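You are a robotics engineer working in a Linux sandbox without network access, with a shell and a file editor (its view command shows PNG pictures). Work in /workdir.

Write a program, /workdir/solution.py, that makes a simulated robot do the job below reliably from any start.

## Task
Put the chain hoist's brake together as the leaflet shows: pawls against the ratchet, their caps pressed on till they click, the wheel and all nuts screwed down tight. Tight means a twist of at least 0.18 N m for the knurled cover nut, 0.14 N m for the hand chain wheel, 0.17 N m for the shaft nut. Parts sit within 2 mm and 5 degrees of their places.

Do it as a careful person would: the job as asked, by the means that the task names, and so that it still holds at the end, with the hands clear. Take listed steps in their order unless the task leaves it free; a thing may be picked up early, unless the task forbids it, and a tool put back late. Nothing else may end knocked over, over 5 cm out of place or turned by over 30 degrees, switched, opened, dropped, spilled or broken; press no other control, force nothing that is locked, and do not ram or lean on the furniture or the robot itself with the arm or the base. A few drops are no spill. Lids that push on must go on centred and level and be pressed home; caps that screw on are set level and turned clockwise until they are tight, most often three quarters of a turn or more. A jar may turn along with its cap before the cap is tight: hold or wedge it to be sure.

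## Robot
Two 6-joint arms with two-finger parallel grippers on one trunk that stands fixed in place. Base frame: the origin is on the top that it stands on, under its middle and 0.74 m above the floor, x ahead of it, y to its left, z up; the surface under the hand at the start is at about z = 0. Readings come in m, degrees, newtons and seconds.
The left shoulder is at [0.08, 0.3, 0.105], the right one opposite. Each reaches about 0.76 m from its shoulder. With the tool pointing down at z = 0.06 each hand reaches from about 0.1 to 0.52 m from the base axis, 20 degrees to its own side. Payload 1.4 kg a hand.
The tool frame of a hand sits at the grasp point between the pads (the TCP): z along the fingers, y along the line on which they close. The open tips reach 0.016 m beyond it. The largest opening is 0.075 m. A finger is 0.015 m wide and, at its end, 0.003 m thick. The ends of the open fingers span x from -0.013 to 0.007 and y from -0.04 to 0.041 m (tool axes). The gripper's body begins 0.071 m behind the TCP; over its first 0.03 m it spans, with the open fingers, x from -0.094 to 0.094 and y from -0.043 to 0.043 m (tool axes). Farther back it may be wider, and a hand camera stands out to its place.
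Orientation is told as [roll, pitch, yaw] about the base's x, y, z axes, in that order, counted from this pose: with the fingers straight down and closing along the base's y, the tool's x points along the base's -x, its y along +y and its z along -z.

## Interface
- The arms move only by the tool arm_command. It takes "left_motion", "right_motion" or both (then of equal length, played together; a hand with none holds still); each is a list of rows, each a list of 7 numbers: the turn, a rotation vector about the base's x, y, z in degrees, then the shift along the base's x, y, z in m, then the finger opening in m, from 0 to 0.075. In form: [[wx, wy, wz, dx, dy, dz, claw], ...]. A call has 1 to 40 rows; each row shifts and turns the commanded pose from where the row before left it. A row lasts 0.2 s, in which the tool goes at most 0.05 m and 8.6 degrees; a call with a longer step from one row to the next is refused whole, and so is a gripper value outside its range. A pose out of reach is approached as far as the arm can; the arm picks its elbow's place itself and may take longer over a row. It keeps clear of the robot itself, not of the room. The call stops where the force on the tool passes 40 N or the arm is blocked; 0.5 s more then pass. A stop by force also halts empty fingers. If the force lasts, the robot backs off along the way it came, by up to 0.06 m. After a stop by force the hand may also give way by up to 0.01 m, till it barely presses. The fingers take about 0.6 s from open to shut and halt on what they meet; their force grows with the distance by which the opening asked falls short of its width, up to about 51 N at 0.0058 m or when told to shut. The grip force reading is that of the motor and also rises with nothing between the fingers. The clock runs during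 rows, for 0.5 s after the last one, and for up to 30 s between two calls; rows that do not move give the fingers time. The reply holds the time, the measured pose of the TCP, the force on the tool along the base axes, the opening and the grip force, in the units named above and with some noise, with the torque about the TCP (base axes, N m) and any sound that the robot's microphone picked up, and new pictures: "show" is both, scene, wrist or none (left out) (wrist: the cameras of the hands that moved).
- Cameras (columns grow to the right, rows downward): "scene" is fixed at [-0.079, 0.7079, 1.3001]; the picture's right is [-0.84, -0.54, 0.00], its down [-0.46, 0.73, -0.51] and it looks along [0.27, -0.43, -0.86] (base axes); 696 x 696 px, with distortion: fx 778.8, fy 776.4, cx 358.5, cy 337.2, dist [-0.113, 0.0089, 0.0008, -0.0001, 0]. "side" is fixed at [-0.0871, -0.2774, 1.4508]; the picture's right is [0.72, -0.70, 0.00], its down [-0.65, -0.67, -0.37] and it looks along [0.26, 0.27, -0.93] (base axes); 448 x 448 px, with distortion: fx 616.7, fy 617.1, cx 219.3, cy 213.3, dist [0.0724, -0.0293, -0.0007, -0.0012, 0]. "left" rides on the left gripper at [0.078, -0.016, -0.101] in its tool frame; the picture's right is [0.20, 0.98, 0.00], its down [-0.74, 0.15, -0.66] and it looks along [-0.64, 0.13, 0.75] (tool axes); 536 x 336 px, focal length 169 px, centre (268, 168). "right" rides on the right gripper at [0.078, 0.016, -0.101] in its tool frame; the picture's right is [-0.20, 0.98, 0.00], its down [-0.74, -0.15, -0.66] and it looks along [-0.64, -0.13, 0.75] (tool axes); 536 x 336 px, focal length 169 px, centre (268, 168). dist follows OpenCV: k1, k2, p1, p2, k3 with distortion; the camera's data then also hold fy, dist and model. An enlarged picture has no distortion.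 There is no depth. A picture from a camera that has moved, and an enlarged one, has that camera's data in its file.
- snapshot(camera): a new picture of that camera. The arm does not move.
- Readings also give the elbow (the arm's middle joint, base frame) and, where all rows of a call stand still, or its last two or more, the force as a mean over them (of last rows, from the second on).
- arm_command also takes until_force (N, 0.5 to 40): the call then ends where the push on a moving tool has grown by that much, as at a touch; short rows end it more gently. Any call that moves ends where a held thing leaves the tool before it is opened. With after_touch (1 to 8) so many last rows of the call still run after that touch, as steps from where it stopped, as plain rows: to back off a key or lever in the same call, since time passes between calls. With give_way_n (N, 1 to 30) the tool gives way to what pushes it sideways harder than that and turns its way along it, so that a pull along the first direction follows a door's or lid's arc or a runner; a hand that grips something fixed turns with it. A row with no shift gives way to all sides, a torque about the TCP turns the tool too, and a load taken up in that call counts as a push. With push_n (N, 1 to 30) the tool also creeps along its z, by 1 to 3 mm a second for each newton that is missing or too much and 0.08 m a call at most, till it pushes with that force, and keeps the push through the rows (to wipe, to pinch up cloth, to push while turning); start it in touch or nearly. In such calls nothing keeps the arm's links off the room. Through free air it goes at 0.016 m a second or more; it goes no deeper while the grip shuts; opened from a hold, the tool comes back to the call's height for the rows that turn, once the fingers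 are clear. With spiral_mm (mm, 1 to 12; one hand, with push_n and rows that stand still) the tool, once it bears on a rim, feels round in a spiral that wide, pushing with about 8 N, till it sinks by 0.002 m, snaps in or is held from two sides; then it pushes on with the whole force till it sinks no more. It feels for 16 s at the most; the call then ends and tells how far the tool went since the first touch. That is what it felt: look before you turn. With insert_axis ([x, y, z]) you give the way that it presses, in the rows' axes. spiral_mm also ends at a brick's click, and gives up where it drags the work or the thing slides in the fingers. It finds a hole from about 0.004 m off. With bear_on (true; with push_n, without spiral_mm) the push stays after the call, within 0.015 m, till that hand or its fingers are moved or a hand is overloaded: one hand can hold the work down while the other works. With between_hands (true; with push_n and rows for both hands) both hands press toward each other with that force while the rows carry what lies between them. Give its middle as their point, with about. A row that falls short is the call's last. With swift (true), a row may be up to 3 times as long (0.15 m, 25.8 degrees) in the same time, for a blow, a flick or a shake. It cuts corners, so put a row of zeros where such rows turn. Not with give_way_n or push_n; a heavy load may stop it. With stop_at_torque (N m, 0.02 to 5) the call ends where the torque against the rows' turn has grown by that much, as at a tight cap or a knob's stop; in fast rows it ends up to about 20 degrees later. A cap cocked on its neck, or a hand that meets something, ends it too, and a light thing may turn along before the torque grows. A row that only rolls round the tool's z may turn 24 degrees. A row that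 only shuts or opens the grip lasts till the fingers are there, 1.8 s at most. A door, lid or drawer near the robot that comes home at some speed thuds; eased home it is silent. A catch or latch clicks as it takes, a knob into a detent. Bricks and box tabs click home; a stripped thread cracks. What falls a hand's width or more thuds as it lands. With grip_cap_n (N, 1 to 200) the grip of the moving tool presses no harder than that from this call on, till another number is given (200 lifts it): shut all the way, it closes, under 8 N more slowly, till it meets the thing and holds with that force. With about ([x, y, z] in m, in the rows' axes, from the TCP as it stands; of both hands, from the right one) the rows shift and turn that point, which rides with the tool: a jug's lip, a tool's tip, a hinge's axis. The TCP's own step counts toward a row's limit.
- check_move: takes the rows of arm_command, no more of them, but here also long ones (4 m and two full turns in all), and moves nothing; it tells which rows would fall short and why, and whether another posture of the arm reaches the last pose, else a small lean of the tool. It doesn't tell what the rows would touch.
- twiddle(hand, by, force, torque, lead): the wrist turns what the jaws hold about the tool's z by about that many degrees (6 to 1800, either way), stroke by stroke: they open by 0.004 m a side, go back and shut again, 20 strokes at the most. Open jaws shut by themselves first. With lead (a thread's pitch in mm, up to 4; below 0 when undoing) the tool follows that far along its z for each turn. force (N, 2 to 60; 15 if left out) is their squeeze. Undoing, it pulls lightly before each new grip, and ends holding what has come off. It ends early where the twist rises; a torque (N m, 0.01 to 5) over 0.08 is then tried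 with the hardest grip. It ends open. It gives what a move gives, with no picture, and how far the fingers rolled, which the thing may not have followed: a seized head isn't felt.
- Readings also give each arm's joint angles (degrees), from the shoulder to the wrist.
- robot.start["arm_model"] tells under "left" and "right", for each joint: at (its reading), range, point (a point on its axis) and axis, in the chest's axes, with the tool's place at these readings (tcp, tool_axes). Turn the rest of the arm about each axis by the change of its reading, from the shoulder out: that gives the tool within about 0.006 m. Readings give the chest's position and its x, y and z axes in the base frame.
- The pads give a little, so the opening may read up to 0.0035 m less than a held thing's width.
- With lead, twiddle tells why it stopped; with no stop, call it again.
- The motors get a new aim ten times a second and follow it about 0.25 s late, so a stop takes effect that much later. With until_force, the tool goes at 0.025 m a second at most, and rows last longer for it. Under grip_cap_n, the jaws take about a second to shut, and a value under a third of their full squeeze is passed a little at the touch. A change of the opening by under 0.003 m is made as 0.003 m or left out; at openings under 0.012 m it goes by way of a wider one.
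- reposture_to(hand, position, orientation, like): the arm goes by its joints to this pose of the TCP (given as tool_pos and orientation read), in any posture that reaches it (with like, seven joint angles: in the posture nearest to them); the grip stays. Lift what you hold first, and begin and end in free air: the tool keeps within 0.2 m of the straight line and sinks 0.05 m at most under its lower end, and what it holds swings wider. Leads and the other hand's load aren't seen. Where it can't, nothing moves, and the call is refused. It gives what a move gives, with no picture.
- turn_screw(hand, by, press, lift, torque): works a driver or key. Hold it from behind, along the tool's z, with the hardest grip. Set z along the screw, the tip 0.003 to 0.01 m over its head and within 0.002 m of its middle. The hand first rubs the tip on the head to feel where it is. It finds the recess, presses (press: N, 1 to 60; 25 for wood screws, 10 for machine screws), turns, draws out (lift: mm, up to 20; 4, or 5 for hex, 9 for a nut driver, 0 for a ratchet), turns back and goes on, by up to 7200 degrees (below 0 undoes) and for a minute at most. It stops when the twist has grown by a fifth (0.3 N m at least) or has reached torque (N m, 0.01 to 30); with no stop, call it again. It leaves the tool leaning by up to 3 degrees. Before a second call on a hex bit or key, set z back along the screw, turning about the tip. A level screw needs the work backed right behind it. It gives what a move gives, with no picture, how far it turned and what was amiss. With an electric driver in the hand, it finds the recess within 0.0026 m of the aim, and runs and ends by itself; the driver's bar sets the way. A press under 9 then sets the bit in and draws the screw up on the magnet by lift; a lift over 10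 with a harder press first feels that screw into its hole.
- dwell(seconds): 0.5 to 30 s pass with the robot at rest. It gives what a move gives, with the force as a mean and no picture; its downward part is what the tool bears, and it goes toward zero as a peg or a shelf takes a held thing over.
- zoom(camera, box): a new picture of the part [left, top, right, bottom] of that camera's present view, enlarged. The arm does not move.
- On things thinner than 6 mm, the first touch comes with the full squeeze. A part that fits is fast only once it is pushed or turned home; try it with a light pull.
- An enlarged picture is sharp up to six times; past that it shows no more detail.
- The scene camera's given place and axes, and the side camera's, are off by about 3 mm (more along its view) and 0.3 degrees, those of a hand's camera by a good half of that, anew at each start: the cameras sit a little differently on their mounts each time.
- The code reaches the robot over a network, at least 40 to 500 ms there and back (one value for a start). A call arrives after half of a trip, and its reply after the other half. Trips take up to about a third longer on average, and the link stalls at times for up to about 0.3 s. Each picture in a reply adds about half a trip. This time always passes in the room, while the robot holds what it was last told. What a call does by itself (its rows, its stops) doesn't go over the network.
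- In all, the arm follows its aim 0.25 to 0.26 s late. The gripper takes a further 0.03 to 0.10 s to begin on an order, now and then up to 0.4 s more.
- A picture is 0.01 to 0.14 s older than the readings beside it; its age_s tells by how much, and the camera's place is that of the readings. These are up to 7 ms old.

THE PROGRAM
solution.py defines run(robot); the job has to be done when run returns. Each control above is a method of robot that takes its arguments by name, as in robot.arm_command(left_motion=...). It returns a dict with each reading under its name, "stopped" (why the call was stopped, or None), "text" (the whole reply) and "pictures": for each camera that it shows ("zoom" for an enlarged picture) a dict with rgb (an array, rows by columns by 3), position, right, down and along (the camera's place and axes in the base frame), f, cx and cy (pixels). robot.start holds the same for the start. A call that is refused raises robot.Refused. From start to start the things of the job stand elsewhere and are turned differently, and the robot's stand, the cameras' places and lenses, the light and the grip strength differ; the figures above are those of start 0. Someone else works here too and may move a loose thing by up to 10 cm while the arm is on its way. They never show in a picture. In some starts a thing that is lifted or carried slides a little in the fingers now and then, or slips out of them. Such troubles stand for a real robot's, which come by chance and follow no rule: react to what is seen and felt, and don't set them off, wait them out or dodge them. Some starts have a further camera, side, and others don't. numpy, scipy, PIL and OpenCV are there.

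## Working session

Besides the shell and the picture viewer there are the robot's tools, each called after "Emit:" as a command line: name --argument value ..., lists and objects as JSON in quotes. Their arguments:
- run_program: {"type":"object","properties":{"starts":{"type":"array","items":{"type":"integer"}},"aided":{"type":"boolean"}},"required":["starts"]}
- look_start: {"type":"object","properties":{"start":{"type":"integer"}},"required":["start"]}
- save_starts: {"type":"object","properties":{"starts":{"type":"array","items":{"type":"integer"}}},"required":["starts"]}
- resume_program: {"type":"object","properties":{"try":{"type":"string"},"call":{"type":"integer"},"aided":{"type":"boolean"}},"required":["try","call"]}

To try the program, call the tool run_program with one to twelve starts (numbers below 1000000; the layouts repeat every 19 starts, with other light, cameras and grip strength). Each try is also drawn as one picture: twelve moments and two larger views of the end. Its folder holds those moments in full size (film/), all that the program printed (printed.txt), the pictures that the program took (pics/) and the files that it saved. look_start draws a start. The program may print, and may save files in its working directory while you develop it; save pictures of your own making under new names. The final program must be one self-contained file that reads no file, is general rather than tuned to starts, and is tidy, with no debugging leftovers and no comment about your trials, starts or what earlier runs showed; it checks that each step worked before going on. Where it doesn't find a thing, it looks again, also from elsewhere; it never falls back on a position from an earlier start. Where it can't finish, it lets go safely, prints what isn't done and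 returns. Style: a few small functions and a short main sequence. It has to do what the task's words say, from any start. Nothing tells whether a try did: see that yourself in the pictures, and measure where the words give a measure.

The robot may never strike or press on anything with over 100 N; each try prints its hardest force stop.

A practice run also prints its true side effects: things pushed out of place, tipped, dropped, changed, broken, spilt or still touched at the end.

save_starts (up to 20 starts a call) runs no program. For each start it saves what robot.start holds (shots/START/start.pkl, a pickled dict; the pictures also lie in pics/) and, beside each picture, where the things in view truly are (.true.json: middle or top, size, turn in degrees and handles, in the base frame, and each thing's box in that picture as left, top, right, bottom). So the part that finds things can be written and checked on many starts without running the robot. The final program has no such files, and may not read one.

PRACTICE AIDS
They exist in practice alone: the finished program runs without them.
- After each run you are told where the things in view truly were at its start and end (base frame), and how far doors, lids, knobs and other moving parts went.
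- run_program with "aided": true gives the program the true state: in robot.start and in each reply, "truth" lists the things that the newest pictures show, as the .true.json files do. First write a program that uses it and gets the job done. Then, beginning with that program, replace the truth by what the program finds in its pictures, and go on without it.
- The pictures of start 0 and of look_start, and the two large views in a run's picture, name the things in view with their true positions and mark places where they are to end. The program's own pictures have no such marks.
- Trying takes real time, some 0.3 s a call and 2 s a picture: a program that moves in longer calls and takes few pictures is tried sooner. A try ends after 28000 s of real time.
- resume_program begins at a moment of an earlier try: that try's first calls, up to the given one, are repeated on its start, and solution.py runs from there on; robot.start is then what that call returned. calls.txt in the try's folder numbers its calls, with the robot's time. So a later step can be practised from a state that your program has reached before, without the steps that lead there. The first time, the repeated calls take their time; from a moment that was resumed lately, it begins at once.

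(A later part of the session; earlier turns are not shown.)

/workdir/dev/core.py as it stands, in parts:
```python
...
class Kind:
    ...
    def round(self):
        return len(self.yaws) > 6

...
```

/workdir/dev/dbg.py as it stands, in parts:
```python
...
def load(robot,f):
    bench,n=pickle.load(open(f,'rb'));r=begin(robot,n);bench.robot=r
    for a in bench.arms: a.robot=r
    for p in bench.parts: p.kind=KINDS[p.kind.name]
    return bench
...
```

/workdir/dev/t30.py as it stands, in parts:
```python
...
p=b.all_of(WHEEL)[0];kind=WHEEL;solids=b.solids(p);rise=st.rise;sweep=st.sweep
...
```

View /workdir/runs/070_start585/film.png

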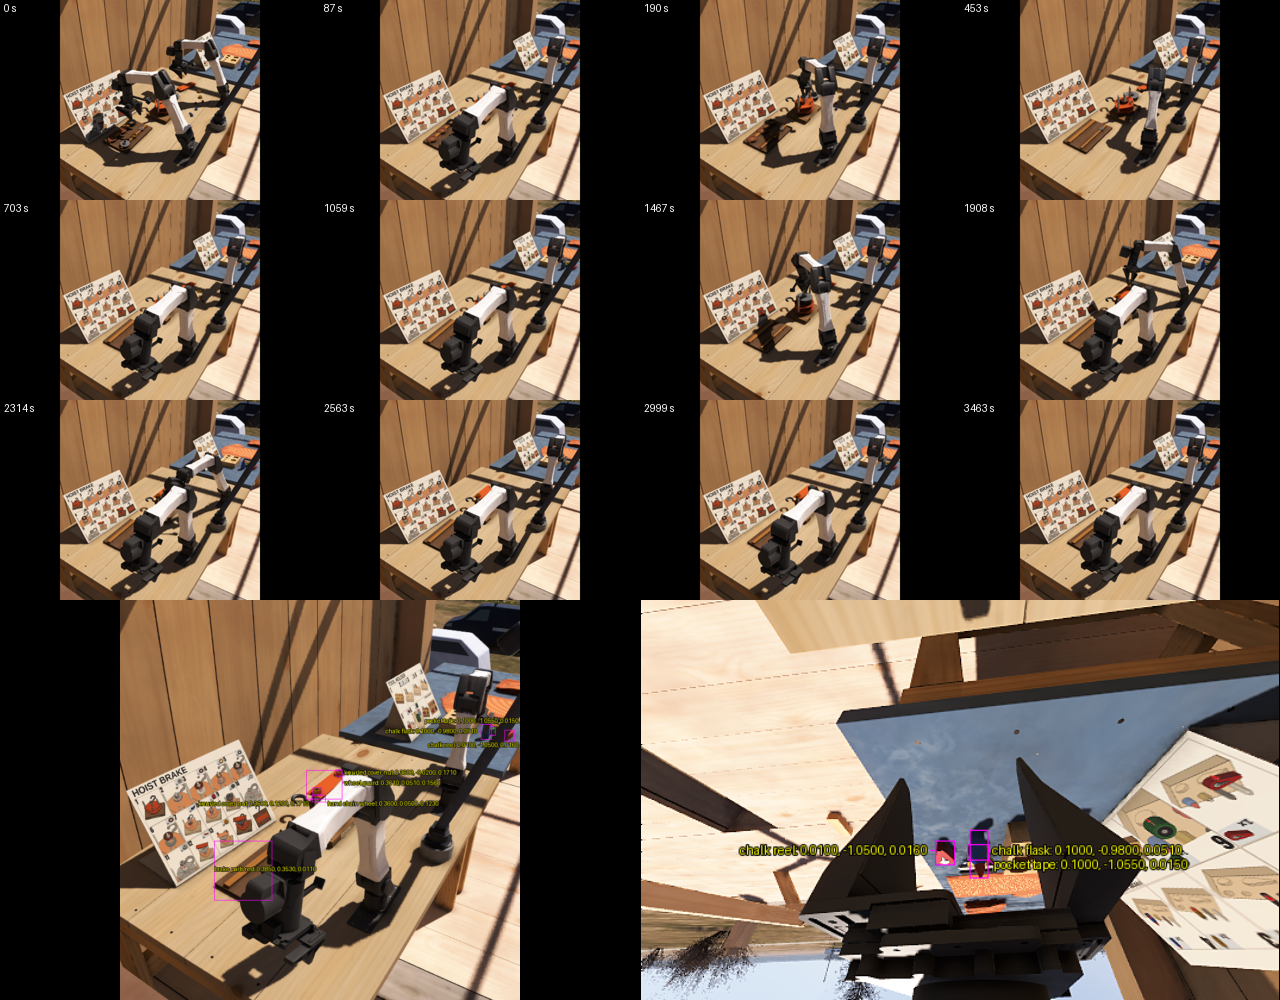

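```bash
cd /workdir; ls runs/070_start585 runs/070_start585/film; ls runs/070_start585/pics | wc -l; head -5 runs/070_start585/calls.txt; grep -n -i "force\b.*stop\|stopped" runs/070_start585/calls.txt | head -60 | cut -c1-220
```

```text
runs/070_start585:
calls.txt
film
film.png
pics
printed.txt
solution.py

runs/070_start585/film:
00_0s.png
01_87s.png
02_190s.png
03_453s.png
04_703s.png
05_1059s.png
06_1467s.png
07_1908s.png
08_2314s.png
09_2563s.png
10_2999s.png
11_3463s.png
894
1 0.1 s zoom
2 0.4 s zoom
3 0.7 s snapshot
4 2.0 s zoom
5 3.0 s zoom
```

```bash
cd /workdir/runs/070_start585; ls pics | grep png | sed 's/_.*//' | tr '\n' ' ' | cut -c1-3000; echo; awk '{print $4}' calls.txt | sort | uniq -c; ls pics | head -6; cat pics/$(ls pics | grep json | tail -1) | head -30; sed -n 1,3p calls.txt; tail -3 calls.txt
```

```text
000 000 000 000 001 002 003 004 005 006 007 009 014 017 019 024 026 029 032 033 034 035 036 037 038 040 041 042 043 044 045 046 048 049 050 051 052 053 055 056 057 058 059 060 061 063 064 065 066 067 068 069 070 072 073 074 075 076 077 078 079 081 082 083 084 085 086 087 091 092 095 096 097 098 099 100 101 1029 1030 1034 1040 1048 1050 1059 105 1062 1072 1073 1078 1082 1088 1091 1100 1103 110 1196 1197 1201 1207 1213 1216 1222 1227 1233 1236 123 1242 1245 124 1251 1254 125 126 1270 1271 1272 1274 1275 1276 1277 1278 127 1281 1284 1287 1288 1289 128 1290 1291 1295 1297 129 1300 1303 1307 130 1313 131 1321 1322 1323 1324 1325 1326 1327 1328 1330 1332 1333 1335 1338 133 1341 1344 1348 134 1352 1353 1354 1355 1357 1359 135 1361 1363 1365 1366 1368 136 1370 1372 1374 1376 1377 1378 1379 1380 1381 1383 1384 1385 1386 1387 1389 1391 1394 1398 1399 139 1400 1401 1402 1404 1406 1409 1413 1414 1415 1416 1417 1418 141 1420 1422 1424 1426 1429 1441 1442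 1443 1444 1445 1447 1449 144 1451 1454 1458 1468 1469 1470 1471 1472 1473 1475 1477 1479 1481 1482 1483 1484 1485 1486 1487 1489 1491 1494 1498 1499 149 1500 1501 1502 1503 1505 1507 1509 1511 1512 1513 1515 1517 1519 1521 1523 1524 1526 1528 1531 1545 1546 1547 1548 1550 1552 1554 1556 1558 1559 1560 1561 1563 1565 1567 1569 1571 1572 1573 1574 1575 1576 1578 1579 1580 1581 1583 1585 1587 158 1591 1592 1593 1595 1597 1600 1606 160 1614 1617 1620 170 1710 1711 173 204 205 209 215 224 226 234 253 254 257 262 270 272 282 298 299 302 308 317 319 329 343 344 348 352 361 362 363 364 366 368 371 375 384 386 393 406 407 410 414 426 427 429 433 436 441 447 462 468 474 476 477 488 489 490 491 492 495 498 503 509 515 517 522 525 536 543 549 556 557 560 561 566 567 571 575 582 586 593 594 597 601 607 609 618 623 631 637 638 641 647 653 655 664 667 678 679 683 689 693 694 695 697 700 704 711 717 719 724 729 740 741 744 745 749 750 752 753 756 766 772 775 782 848 849 852 860 867 869 878 888 889 896 899 909 910 913 919 925 928 937 940 

   1167 arm_command
     31 check_move
     40 snapshot
    403 zoom
000_left.json
000_left.png
000_right.json
000_right.png
000_scene.json
000_scene.png
{"position": [0.2451, -0.0132, 0.2483], "right": [-0.5005, 0.8471, -0.179], "down": [0.3007, 0.3638, 0.8816], "along": [0.8118, 0.3875, -0.4367], "f": 310.8, "cx": 262.5, "cy": 286.4, "age_s": 0.096}1 0.1 s zoom
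2 0.4 s zoom
3 0.7 s snapshot
1639 3456.5 s zoom
1640 3457.0 s zoom
1641 3463.0 s arm_command
```

```bash
cd /workdir/runs/070_start585; cat /workdir/dev/m.py; python3 - <<'E'
import glob,os,re
fs=sorted(glob.glob('pics/*.png'),key=lambda f:int(os.path.basename(f).split('_')[0]))
T={int(l.split()[0]):float(l.split()[1]) for l in open('calls.txt')}
print(' '.join(f"{os.path.basename(f)[:-4]}" for f in fs if int(os.path.basename(f).split('_')[0])>1020))
E
```

```text
import sys,cv2,numpy as np
# usage: m.py cols width files...
cols=int(sys.argv[1]);W=int(sys.argv[2]);ims=[cv2.imread(f) for f in sys.argv[3:]]
ims=[cv2.resize(i,(W,int(i.shape[0]*W/i.shape[1])),interpolation=cv2.INTER_AREA if W<i.shape[1] else cv2.INTER_CUBIC) for i in ims]
H=max(i.shape[0] for i in ims)
ims=[np.pad(i,((0,H-i.shape[0]),(0,0),(0,0))) for i in ims]
for i,f in zip(ims,sys.argv[3:]): cv2.putText(i,f.split('/')[-1][:-4],(3,14),0,0.5,(0,255,255),1)
while len(ims)%cols: ims.append(ims[0]*0)
cv2.imwrite('/tmp/a.png',np.vstack([np.hstack(ims[i:i+cols]) for i in range(0,len(ims),cols)]))
1029_zoom 1030_zoom 1034_zoom 1040_zoom 1048_zoom 1050_zoom 1059_zoom 1062_zoom 1072_zoom 1073_zoom 1078_zoom 1082_zoom 1088_zoom 1091_zoom 1100_zoom 1103_zoom 1196_zoom 1197_zoom 1201_zoom 1207_zoom 1213_zoom 1216_zoom 1222_zoom 1227_zoom 1233_zoom 1236_zoom 1242_zoom 1245_zoom 1251_zoom 1254_zoom 1270_scene 1271_zoom 1272_zoom 1274_zoom 1275_side 1276_zoom 1277_zoom 1278_zoom 1281_zoom 1284_zoom 1287_left 1288_zoom 1289_zoom 1290_zoom 1291_zoom 1295_zoom 1297_zoom 1300_zoom 1303_zoom 1307_zoom 1313_zoom 1321_scene 1322_zoom 1323_side 1324_zoom 1325_zoom 1326_zoom 1327_zoom 1328_zoom 1330_zoom 1332_left 1333_zoom 1335_zoom 1338_zoom 1341_zoom 1344_zoom 1348_zoom 1352_scene 1353_side 1354_zoom 1355_zoom 1357_zoom 1359_zoom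 1361_zoom 1363_zoom 1365_left 1366_zoom 1368_zoom 1370_zoom 1372_zoom 1374_zoom 1376_left 1377_zoom 1378_zoom 1379_zoom 1380_zoom 1381_zoom 1383_zoom 1384_scene 1385_zoom 1386_zoom 1387_zoom 1389_zoom 1391_zoom 1394_zoom 1398_scene 1399_side 1400_zoom 1401_zoom 1402_zoom 1404_zoom 1406_zoom 1409_zoom 1413_scene 1414_zoom 1415_zoom 1416_zoom 1417_zoom 1418_zoom 1420_zoom 1422_zoom 1424_zoom 1426_zoom 1429_zoom 1441_scene 1442_zoom 1443_zoom 1444_zoom 1445_zoom 1447_zoom 1449_zoom 1451_zoom 1454_zoom 1458_zoom 1468_scene 1469_zoom 1470_zoom 1471_zoom 1472_zoom 1473_zoom 1475_zoom 1477_zoom 1479_zoom 1481_zoom 1482_side 1483_zoom 1484_zoom 1485_zoom 1486_zoom 1487_zoom 1489_zoom 1491_zoom 1494_zoom 1498_scene 1499_zoom 1500_zoom 1501_zoom 1502_zoom 1503_zoom 1505_zoom 1507_zoom 1509_zoom 1511_zoom 1512_side 1513_zoom 1515_zoom 1517_zoom 1519_zoom 1521_zoom 1523_left 1524_zoom 1526_zoom 1528_zoom 1531_zoom 1545_scene 1546_zoom 1547_side 1548_zoom 1550_zoom 1552_zoom 1554_zoom 1556_zoom 1558_left 1559_zoom 1560_zoom 1561_zoom 1563_zoom 1565_zoom 1567_zoom 1569_zoom 1571_left 1572_zoom 1573_zoom 1574_zoom 1575_zoom 1576_zoom 1578_zoom 1579_scene 1580_zoom 1581_zoom 1583_zoom 1585_zoom 1587_zoom 1591_zoom 1592_side 1593_zoom 1595_zoom 1597_zoom 1600_zoom 1606_zoom 1614_zoom 1617_zoom 1620_zoom 1710_zoom 1711_zoom
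```

```bash
cd /workdir/runs/070_start585/pics; python3 /workdir/dev/m.py 6 250 848_zoom.png 849_zoom.png 1029_zoom.png 1030_zoom.png 1072_zoom.png 1073_zoom.png 1100_zoom.png 1103_zoom.png 1196_zoom.png 1197_zoom.png 1213_zoom.png 1227_zoom.png 1245_zoom.png 1254_zoom.png 1281_zoom.png 1297_zoom.png 1313_zoom.png 1344_zoom.png 1394_zoom.png 1429_zoom.png 1458_zoom.png 1531_zoom.png 1587_zoom.png 1600_zoom.png 1606_zoom.png 1614_zoom.png 1617_zoom.png 1620_zoom.png 1710_zoom.png 1711_zoom.png
```

```text
(no output)
```

View /tmp/a.png

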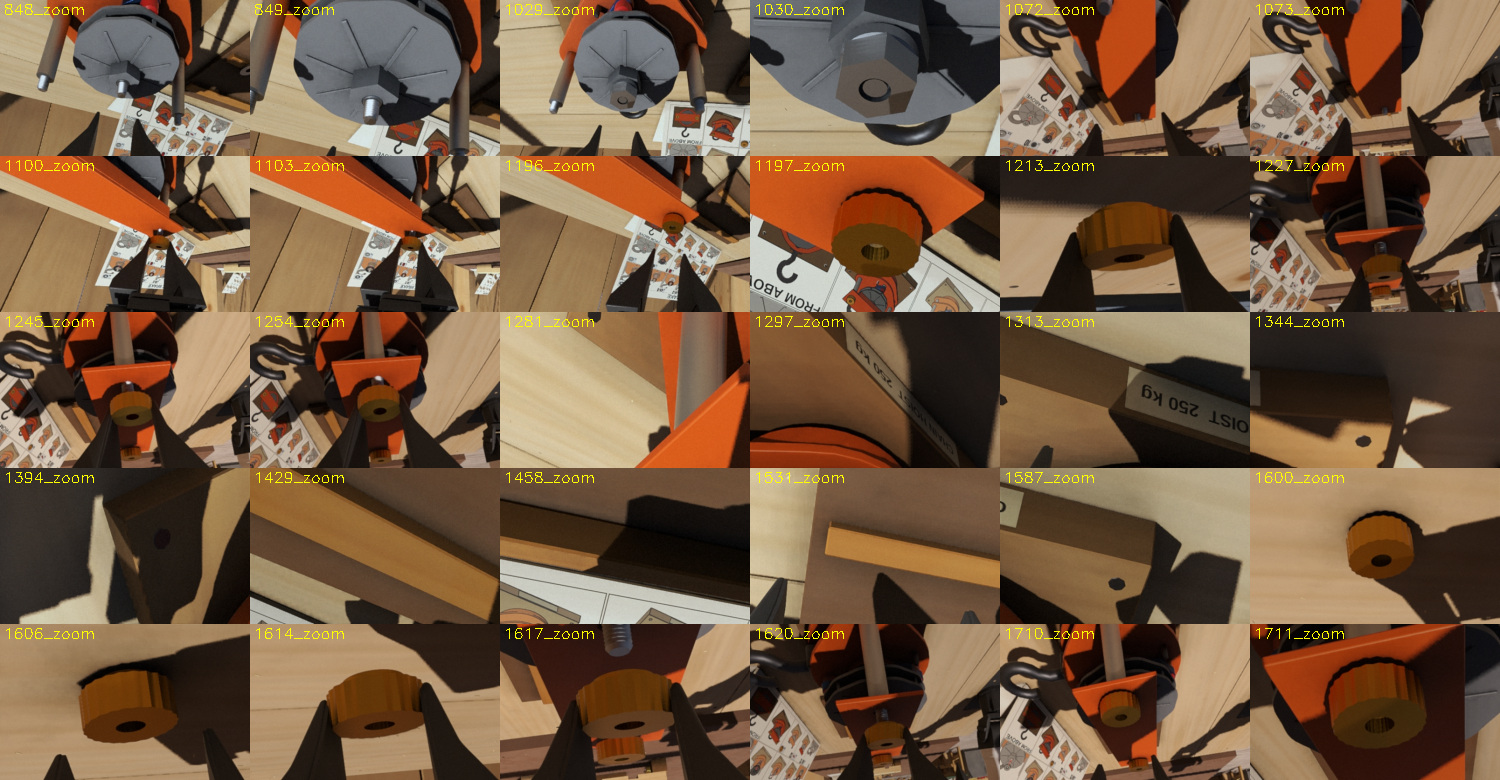

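```bash
cd /workdir; cat src/g_survey.py
```

```text
# ---------------------------------------------------------------- finding things

def overview_from(bench, camera, pose):
    picture = bench.robot.snapshot(camera=camera)["pictures"][camera]
    screens = [solid.planes for solid in ROBOT] + [planes for arm in bench.arms for planes in arm.bulk()]
    return Overview(bench.robot, camera, picture, pose, screens)


def fixed_overviews(bench):
    """Whole pictures of the fixed cameras, whose places are corrected by where they see the hoist."""
    for camera in ("scene", "side"):
        if camera in bench.robot.start["pictures"]:
            overview = overview_from(bench, camera, bench.cameras.get(camera))
            if camera not in bench.cameras and bench.all_of(HOIST):
                found, view = overview.find(HOIST, bench.hoist @ grid(10, (-20, 21), (-20, 21))), overview.view
                if found.score > sure(HOIST):
                    view.pose = bench.cameras[camera] = shift(*(bench.hoist - found.pose)[:3, 3]) @ view.pose
            yield overview


def overviews(bench):
    """Whole pictures: of the fixed cameras with the arms as they are and parked, then of the hands from ever more
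    places."""
    if bench.busy:
        yield from fixed_overviews(bench)
        bench.make_way()
    yield from fixed_overviews(bench)
    for swings in ((-60, 0), (-100, -30, 30)):
        for arm in bench.arms:
            for swing in swings:
                bench.travel(arm, arm.frames(np.array([swing * arm.outward, -25, 90, 84, 0, 0]))[-1], 0)
                yield overview_from(bench, arm.side, arm.camera())
            yield from fixed_overviews(bench)


def vacant(kind, taken, spots):
    """Those of the spots for a thing that are not taken by others."""
    spots = spots.reshape(-1, 4, 4)
    for other in taken:
        spots = spots[norm(spots[:, :2, 3] - other.pose[:2, 3], axis=1) > (28 if other.kind is kind else 8)]
    return spots


def places(kind, taken):
    """Where a thing may stand on the table."""
    return vacant(kind, taken, grid(spacing(kind), (100, 760) if isinstance(kind, Fixture) else (-50, 680)))


def covers(parts):
    return [planes for part in parts for planes in part.screens(3)]


def seek(bench, kinds):
    """Looks from one place after another till things of these kinds are found. The best guesses fill the gaps."""
    missing, guesses = list(kinds), {}
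    for overview in overviews(bench):
        overview.cover(covers(bench.parts))
        for kind in list(missing):
            found = overview.find(kind, places(kind, bench.all_of(kind)))
            if found.score > sure(kind):
                missing.remove(kind)
                new = [Part(kind, found.pose)] + [Part(k, found.pose @ pose) for k, pose in ON_REST if kind is REST]
                bench.parts += new
                overview.cover(covers(new))
            elif found.score > 0.6 * sure(kind):
                guesses.setdefault(kind, []).append(found)
        if not missing:
            return
    for kind in set(missing) - {REST}:
        unclaimed = [guess for guess in guesses.get(kind, [])
                     if all(norm(guess.pose[:2, 3] - part.pose[:2, 3]) > kind.radius for part in bench.parts)]
        if unclaimed:
            bench.parts.append(Part(kind, max(unclaimed).pose))


def on_top(bench, spots):
    """Places on the table, each raised onto what stands there."""
    for solid in bench.solids()[len(ROBOT):]:
        if 20 < solid.radius < 200:
            spots[solid.distance(spots[:, :3, 3]) < 0, 2, 3] = solid.top
    return spots


def near_guesses(bench, part, taken):
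    """Good fits from close by, for a part that was over the hoist and may lie or lean on it."""
    kind = part.kind
    spots = on_top(bench, shift(*part.pose[:2, 3]) @ shift(*np.vstack([(0, 0), circle(25, corners=6)]).T))
    for _ in range(3 if spots[0, 2, 3] > PLATE - 1 else 0):
        if arm := bench.approach(part, spots[0]):
            view = bench.close_view(arm, part, spots[0], 20)
            fits = sorted((fallen_fit(kind, view, spot, 12, bench.solids()) for spot in spots), reverse=True)
            trace("near", arm, view, kind.model, fits[0], spots[0])
            yield from (found for found in fits if found.score > sure(kind) and len(vacant(kind, taken, found.pose)))


def far_guesses(bench, part, taken):
    """Fits from whole pictures, ever farther from a part's last place, and in the end on other parts too."""
    kind = part.kind
    for overview, reach in zip(overviews(bench), itertools.count(120, 60)):
        overview.cover(covers(bench.all_of(LEAFLET) + (taken if reach < 250 else [])))
        spots = places(kind, taken)
        spots = on_top(bench, spots[norm(spots[:, :2, 3] - part.pose[:2, 3], axis=1) < reach])
        if overview.camera in bench.first_views:
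            spots = overview.changes(bench.first_views[overview.camera], kind, spots)
        found = overview.find(kind, spots, bench.solids())
        if found.score > 0.65 * sure(kind):
            yield found


def find_again(bench, part):
    """Looks for a part that has gone astray, and checks each guess from close by."""
    bench.carry = None
    bench.make_way()
    bench.parts.remove(part)
    taken = [other for other in bench.parts if isinstance(other.kind, Kind)]
    for found in itertools.chain(near_guesses(bench, part, taken), far_guesses(bench, part, taken)):
        taken.append(Part(part.kind, found.pose, astray=True))
        if bench.inspect(taken[-1]):
            bench.parts.append(taken[-1])
            return
    raise Lost(f"the {part.kind.name} is nowhere to be seen")


def survey(bench):
    """Finds the fixtures, gauges both arms against the hoist, and finds the loose parts."""
    bench.parts = []
    for arm in bench.arms:
        arm.find_fingers()
    seek(bench, [HOIST, LEAFLET, REST])
    if not bench.all_of(HOIST):
        raise Trouble("the hoist is nowhere to be seen")
    for arm in bench.arms:
        bench.calibrate(arm)
    bench.make_way()
    seek(bench, ON_TABLE)
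    bench.make_way()
    for overview in fixed_overviews(bench):
        overview.cover(covers(part for part in bench.parts if isinstance(part.kind, Kind)))
        bench.first_views[overview.camera] = overview
    trace("SURVEYED", None, None, bench)
```

```bash
cd /workdir; cat src/f_bench.py
```

```text
# ---------------------------------------------------------------- the bench and what the robot knows of it

class Bench:
    def __init__(self, robot):
        self.robot = robot
        self.arms = [Arm(robot, side) for side in ("left", "right")]
        self.parts, self.bad_grips, self.cameras, self.first_views = [], [], {}, {}
        self.busy, self.step, self.carry = list(self.arms), None, None

    def all_of(self, kind):
        return [part for part in self.parts if part.kind is kind and not part.fitted]

    @property
    def hoist(self):
        return self.all_of(HOIST)[0].pose

    @property
    def clicked(self):
        return any(sound in arm.heard for arm in self.arms for sound in ("snap", "click"))

    def solids(self, without=None):
        return ROBOT + [solid for part in self.parts if part is not without for solid in part.solids()]

    def make_way(self, arm=None):
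        """Parks all arms but this one."""
        for other in [other for other in self.busy if other is not arm]:
            parked = shift(90, 640 * other.outward, 140) @ turn("z", 85 * other.outward) @ turn("y", -12) @ DOWN
            self.drive(other, parked, OPEN)
            self.busy.remove(other)

    def travel(self, arm, tool, opening=None):
        self.make_way(arm)
        self.busy = [arm]
        self.drive(arm, tool, opening)

    def drive(self, arm, tool, opening):
        """Takes the tool to a pose round all that is known."""
        balls = hand_balls(arm.width if opening is None else max(arm.width, opening))
        held = self.carry.part if self.carry and self.carry.arm is arm and self.carry.held else None
        if held:
            balls = np.vstack([balls, load_balls(held.kind, self.carry.grasp)])
        path = plan_path(arm, arm.motors_for(tool), balls, self.solids(held), held is not None)
        if not arm.run(path, opening=opening):
            raise Trouble(f"the {arm.side} arm was stopped on its way: {arm.reply['stopped']}")
        arm.command = arm.reading

    def first_allowed(self, options):
        """The first of the carries whose grip has not failed before and is clear of the robot itself, or None."""
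        for carry in options:
            tool = carry.part.pose @ carry.grasp
            if not any(arm is carry.arm and norm(difference(bad, tool)) < 12 for arm, bad in self.bad_grips):
                self.make_way(carry.arm)
                if carry.arm.is_allowed(shift(*-10 * tool[:2, 3] / norm(tool[:2, 3])) @ tool):
                    return carry
                self.bad_grips.append((carry.arm, tool))
        return None

    def gauge(self, arm, doubt=0.0, screens=()):
        """Corrects the arm's errors from a picture of the hoist. The parts on it have play, so they only guide."""
        middle = self.hoist @ shift(z=PLATE + 35)
        view = arm.look(middle[:3, 3], 85 + 60 * doubt)
        view.screens += screens
        fitted = [part for part in self.parts if part.fitted]
        frame = [solid.placed(inv(middle) @ self.hoist) for solid in MECHANISM]
        model = frame + [solid.placed(inv(middle) @ part.pose) for part in fitted for solid in part.kind.model]
        if doubt:
            found = best_fit(model, view, middle, doubt * np.array([3, 3, 3, 10, 10, 10]), pivot=arm.tool)
        else:
            found = fit(model, view, middle, [1, 1, 1, 3, 3, 3])
        trace("gauge", arm, view, model, found, middle)
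        if found.score < 0.3:
            return False
        view.screens += [planes for part in fitted for planes in part.screens(0.8)]
        exact = fit(frame, view, found.pose, [.1, .1, .1, .8, .8, .3], FINE)
        trace("exact", arm, view, frame, exact, found.pose)
        found.pose = exact.pose
        arm.learn(view, found, middle, [.1, .1, .1, .15, .15, .15])
        return True

    def calibrate(self, arm):
        """Looks at the hoist from three sides."""
        x, y, _ = self.hoist[:3, 3] - arm.foot[:3, 3]
        doubt = 1
        for side, tilt, height, back in ((0, 30, 230, 90), (40, 22, 210, 70), (-40, 22, 210, 70)):
            tools = (self.hoist @ turn("z", np.degrees(np.arctan2(y, x)) - yaw_of(self.hoist) + side)
                     @ shift(-back - np.arange(0, 200, 10), 0, height) @ turn("y", -tilt) @ DOWN)
            for tool in tools[arm.can_reach(tools)][:1]:
                self.travel(arm, tool, OPEN)
                if self.gauge(arm, doubt):
                    doubt = 0.25
        if doubt == 1:
            raise Trouble(f"the {arm.side} hand's camera does not recognise the hoist")

    def approach(self, part, pose):
        """Takes a hand to where its camera has a free view of a part in a pose, and gives its arm, or None."""
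        middle = apply(pose, np.array([0, 0, part.kind.height / 2]))
        solids = [*self.solids(part), rod(part.kind.radius, 0, middle[2], *middle[:2])]
        for arm, tool in viewpoints(self.arms, middle, min(part.kind.radius, 30), solids)[:1]:
            self.travel(arm, tool, OPEN)
            return arm
        return None

    def close_view(self, arm, part, guess, doubt):
        view = arm.look(apply(guess, np.array([0, 0, part.kind.height / 2])), 0.8 * part.kind.radius + 6 + 2.2 * doubt)
        view.screens += [s.planes + [0, 0, 0, 0.3] for s in self.solids(part) if s.top > part.kind.lowest(guess) + 1]
        return view

    def examine(self, arm, part, guess, spread):
        """Fits a part's model to a close picture of where it is thought to be, or farther off if much better."""
        view = self.close_view(arm, part, guess, max(spread[3:]))
        near, far = (part_fit(part.kind, view, guess, np.maximum(spread, least)) for least in (0, [5, 5, 8, 4, 4, 4]))
        found = far if far.score > near.score + 0.12 else near
        trace("held" if arm.opening == 0 else "sight", arm, view, part.kind.model, found, guess)
        return view, found

    def inspect(self, part):
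        """Looks at a part that has gone astray from one side after another, till two looks agree on how it lies."""
        kind, axes = part.kind, []
        for doubt in (10, 5, 5, 5):
            if not (arm := self.approach(part, part.pose)):
                return False
            view = self.close_view(arm, part, part.pose, doubt + 2)
            found = fallen_fit(kind, view, part.pose, doubt, self.solids(part))
            trace("inspect", arm, view, kind.model, found, part.pose, float(lean_of(found.pose)))
            if found.score < 0.4:
                return False
            part.pose = shift(z=max(0, -kind.lowest(found.pose))) @ found.pose
            axes.append(apply(part.pose, np.array([(0, 0, -10), (0, 0, 20)])))
            if any(norm(axis - axes[-1], axis=1).max() < 6 for axis in axes[:-1]):
                return True
        return False

    def sight(self, arm, part, doubt):
        """Finds a lying part near where it is thought to be. From one on a known level, the hand learns its height."""
        lean = 3 if part.astray else 0.5
        view, found = self.examine(arm, part, part.pose, [lean, lean, 1 + doubt, doubt, doubt, min(doubt, 2)])
        if found.score < 0.4:
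            raise Trouble(f"the {part.kind.name} is not where it was")
        pose = found.pose
        if not part.astray:
            arm.learn(view, found, shift(z=part.pose[2, 3] - pose[2, 3]) @ levelled(pose), [.5, .5, 1e3, 1e3, 1e3, .3])
            pose, eye = arm.camera() @ inv(view.pose) @ pose, arm.camera()[:3, 3]
            pose = shift(*(part.pose[2, 3] - pose[2, 3]) / (pose[2, 3] - eye[2]) * (pose[:3, 3] - eye)) @ levelled(pose)
        part.pose = turned_like(pose, part.pose) if part.kind.round else pose

    def measure_grasp(self, carry):
        """Measures how the part lies in the hand, and tells whether it was seen there."""
        for spread in ([3, 3, 5, 2, 2, 2], [12, 12, 12, 4, 4, 4]):
            found = self.examine(carry.arm, carry.part, carry.pose, spread)[1]
            if found.score > 0.4:
                pose = turned_like(found.pose, carry.pose) if carry.part.kind.round else found.pose
                carry.grasp = inv(pose) @ carry.arm.tool
                return True
        return False

    def check_grasp(self, carry):
        if not (carry.held and self.measure_grasp(carry)):
            raise Trouble(f"the {carry.part.kind.name} is not well in the hand")

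    def find_on_pin(self, carry, height, spread, arm=None):
        """Looks for a part that has been let go over its seat, with this arm as it stands or else from a new side.
        Gives the part's pose counted from the seat, or None."""
        part, goal = carry.part, carry.goal
        part.pose = turned_like(goal @ shift(z=height), part.pose)
        if not (arm := arm or self.approach(part, part.pose)):
            return None
        self.gauge(arm, screens=part.screens(1))
        found = self.examine(arm, part, part.pose, spread)[1]
        offset = inv(goal) @ found.pose
        trace(f"SEAT {found.score:.2f} {untwist(offset)}")
        if found.score < 0.4 or offset[2, 3] < -1.8 or norm(offset[:2, 3]) > 6:
            return None
        part.pose = goal @ shift(z=max(0, offset[2, 3])) @ turn("z", yaw_of(offset))
        return offset


def trace(*details):
    pass
```

```bash
cd /workdir/runs/070_start585/pics; python3 /workdir/dev/m.py 5 300 1254_zoom.png 1270_scene.png 1271_zoom.png 1272_zoom.png 1274_zoom.png 1275_side.png 1276_zoom.png 1277_zoom.png 1278_zoom.png 1284_zoom.png 1287_left.png 1288_zoom.png 1289_zoom.png 1290_zoom.png 1291_zoom.png 1295_zoom.png 1300_zoom.png 1303_zoom.png 1307_zoom.png 1321_scene.png
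```

```text
(no output)
```

View /tmp/a.png

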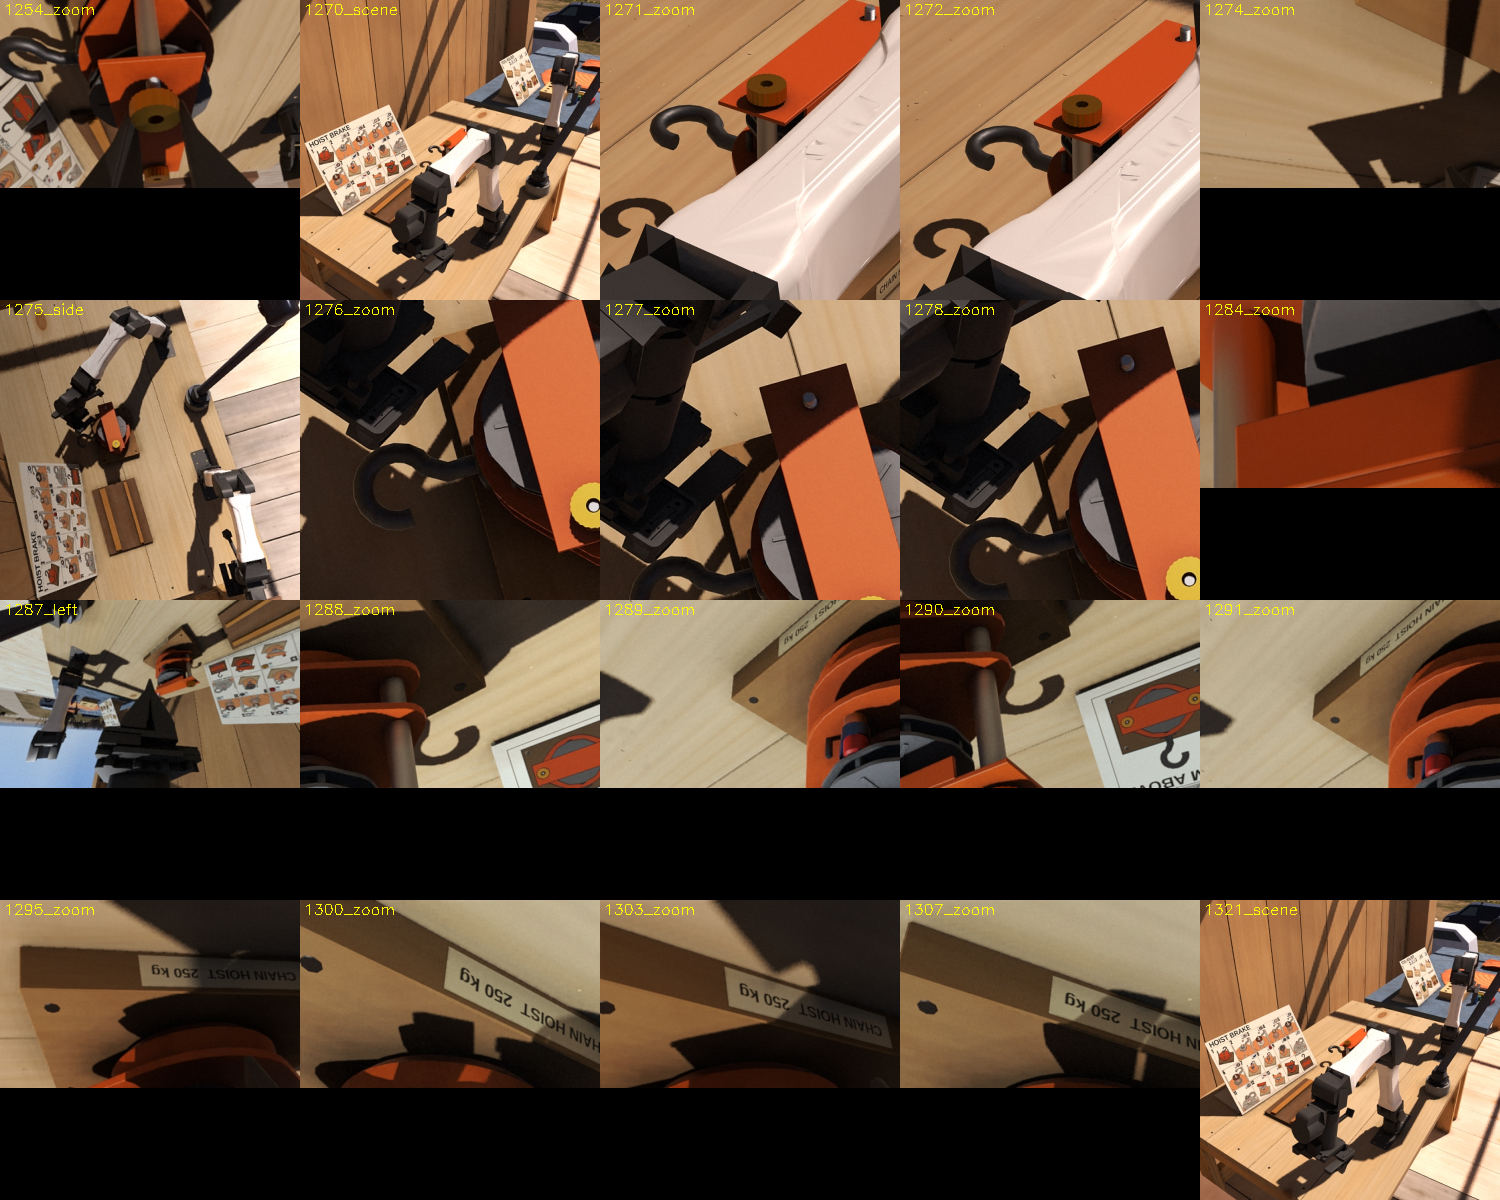

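```bash
cd /workdir/runs/070_start585/pics; python3 - <<'E'
import json,numpy as np
for n in ['1600_zoom','1606_zoom','1274_zoom','1281_zoom','1284_zoom','1295_zoom','1313_zoom','1429_zoom']:
    j=json.load(open(n+'.json'));p=np.array(j['position']);a=np.array(j['along']);r=np.array(j['right']);d=np.array(j['down'])
    import cv2
    h,w=cv2.imread(n+'.png').shape[:2]
    v=a+r*(w/2-j['cx'])/j['f']+d*(h/2-j['cy'])/j['f']
    print(n,p,(p+v*(0.007-p[2])/v[2]).round(3))
E
python3 /workdir/dev/m.py 4 380 1579_scene.png 1591_zoom.png 1592_side.png 1593_zoom.png 1595_zoom.png 1597_zoom.png 1353_side.png 1547_side.png; sed -n 1195,1225p ../calls.txt | tr '\n' ';'; cat /workdir/src/e_seek.py
```

```text
1600_zoom [ 0.3486 -0.1478  0.1003] [ 0.483 -0.102  0.007]
1606_zoom [ 0.3464 -0.1436  0.0652] [ 0.485 -0.1    0.007]
1274_zoom [ 0.3737 -0.0897  0.112 ] [ 0.491 -0.01   0.007]
1281_zoom [ 0.3027 -0.0809  0.2254] [ 0.463 -0.024  0.007]
1284_zoom [0.2773 0.021  0.2249] [0.433 0.008 0.007]
1295_zoom [ 0.1533 -0.014   0.1308] [0.31  0.031 0.007]
1313_zoom [ 0.1341 -0.0525  0.1326] [ 0.284 -0.019  0.007]
1429_zoom [0.3733 0.3137 0.1328] [0.487 0.354 0.007]
1195 1972.0 s arm_command;1196 1973.4 s arm_command;1197 1974.4 s arm_command;1198 1976.0 s arm_command;1199 1976.8 s arm_command;1200 1977.8 s arm_command;1201 1979.0 s arm_command;1202 1984.8 s arm_command;1203 1984.9 s snapshot;1204 1985.5 s zoom;1205 1988.5 s zoom;1206 1999.2 s arm_command;1207 1999.3 s zoom;1208 2005.7 s snapshot;1209 2006.1 s zoom;1210 2011.4 s zoom;1211 2015.2 s zoom;1212 2025.5 s arm_command;1213 2031.7 s arm_command;1214 2031.8 s zoom;1215 2043.1 s arm_command;1216 2049.1 s arm_command;1217 2049.2 s zoom;1218 2056.5 s arm_command;1219 2061.6 s arm_command;1220 2061.7 s snapshot;1221 2062.1 s zoom;1222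 2067.9 s zoom;1223 2074.0 s zoom;1224 2079.9 s zoom;1225 2091.1 s arm_command;# ---------------------------------------------------------------- seeking things in a whole picture

class Overview:
    """A camera's whole picture. Things are first sought in it by colour, then checked in enlargements."""

    def __init__(self, robot, camera, picture, pose, screens):
        self.robot, self.camera, self.view = robot, camera, View(picture, pose)
        pixels = np.stack(np.meshgrid(*(np.arange(2, n, 4) for n in self.view.size)), -1)
        rays = np.insert((pixels - self.view.lens[:2, 2]) / self.view.lens.diagonal()[:2], 2, 1, -1)
        rays = rays.reshape(-1, 3) @ self.view.pose[:3, :3].T
        self.ground = self.view.pose[:3, 3] + rays * self.view.pose[2, 3] / (-rays[:, 2:]).clip(0.1)
        self.open = np.zeros(pixels.shape[:2], bool)
        self.open[1:-1, 1:-1] = True
        self.cover(screens)

    def cover(self, screens):
        for planes in screens:
            self.open[self.open] = ~hidden(self.ground[self.open.ravel()], self.view.pose[:3, 3], planes)
        self.view.screens += screens

    def changes(self, earlier, kind, places):
        """The places at which a part could lie that was not in an earlier picture, or was covered in it."""
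        ratio = np.log((self.view.image + 25) / (earlier.view.image + 25))
        changed = np.abs(ratio - np.median(ratio, (0, 1))).max(2) > 0.1
        pixels = self.view.pixels(apply(places, kind.body[0]))
        return places[(lookup(changed, pixels) | ~lookup(earlier.open, pixels / 4 - 0.5)).mean(1) > 0.4]

    def colour(self, model, view, poses):
        """How much the model's faces have their tints, and its surroundings have not, for many poses."""
        scores = []
        for solid in model:
            if solid.tint:
                image, middle = view.resemblance(solid.tint), solid.face.mean(0)
                away = solid.face - middle
                around = middle + away * (1.5 + 6 / norm(away, axis=1, keepdims=True)) - [0, 0, min(middle[2], 13) / 2]
                inner, outer = apply(poses, solid.face), apply(poses, around)
                seen = lookup(self.open, self.view.pixels(inner) / 4 - 0.5)[..., None]
                match = (seen * lookup(image, view.pixels(inner))).sum(1) / (0.7 * seen.sum(1) + 0.3 * len(away))
                scores.append((match - 0.6 * lookup(image, view.pixels(outer)).mean(1)).max(1))
        return np.mean(scores, 0)

    def candidates(self, kind, places):
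        """Poses at which a thing looks likely, best first."""
        poses, scores, corner = [], [], np.array([(0, 0, 0), (kind.radius * (kind.radius > 60), 0, 0)])
        for yaw in kind.turns:
            turned = places @ turn("z", yaw)
            colour = self.colour(kind.model, self.view, turned)
            best = np.argsort(-colour)[:len(turned) // 40 + 1]
            poses.append(turned[best])
            scores.append(0.7 * colour[best] + likeness(kind.model, self.view, turned[best], 1.5))
        poses, scores = np.concatenate(poses), np.concatenate(scores)
        while scores.max() > 0.15:
            pose = poses[scores.argmax()]
            yield pose
            scores[norm(apply(poses, corner) - apply(pose, corner), axis=2).max(1) < 12 + kind.radius / 4] = 0

    def find(self, kind, places, among=None):
        """The best fit of a thing that stands near one of the places, or has fallen there among these solids."""
        best, step = Fit(None), spacing(kind) + 1
        spread = [.1, .1, np.diff(kind.turns).min() / 1.5 if kind.radius > 60 else 120, step, step, .5]
        middle = np.mean([solid.face.mean(0) for solid in kind.model if solid.tint], 0)
        for pose in itertools.islice(self.candidates(kind, places), 5 if len(places) else 0):
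            view = enlarge(self.robot, self.camera, self.view, apply(pose, middle), 1.2 * kind.radius + 10)
            if among:
                found = fallen_fit(kind, view, pose, step, among)
            else:
                found = best_fit(kind.model, view, pose, spread)
                if kind.radius < 60:
                    found = max(found, turned_fit(kind.model, view, found.pose, spread))
                found.pose = shift(z=-found.pose[2, 3]) @ levelled(found.pose)
                found.score *= np.clip(0.4 + 2 * self.colour(kind.model, view, found.pose[None])[0], 0.3, 1)
            trace("found", None, view, kind.model, found, pose, kind.name, self.camera)
            best = max(best, found)
            if best.score > sure(kind):
                break
        return best


def spacing(kind):
    return np.clip(kind.radius / 8, 3, 10)


def sure(kind):
    """The score from which a thing counts as found. Small things have more look-alikes."""
    return 0.33 if isinstance(kind, Fixture) else 0.53
```

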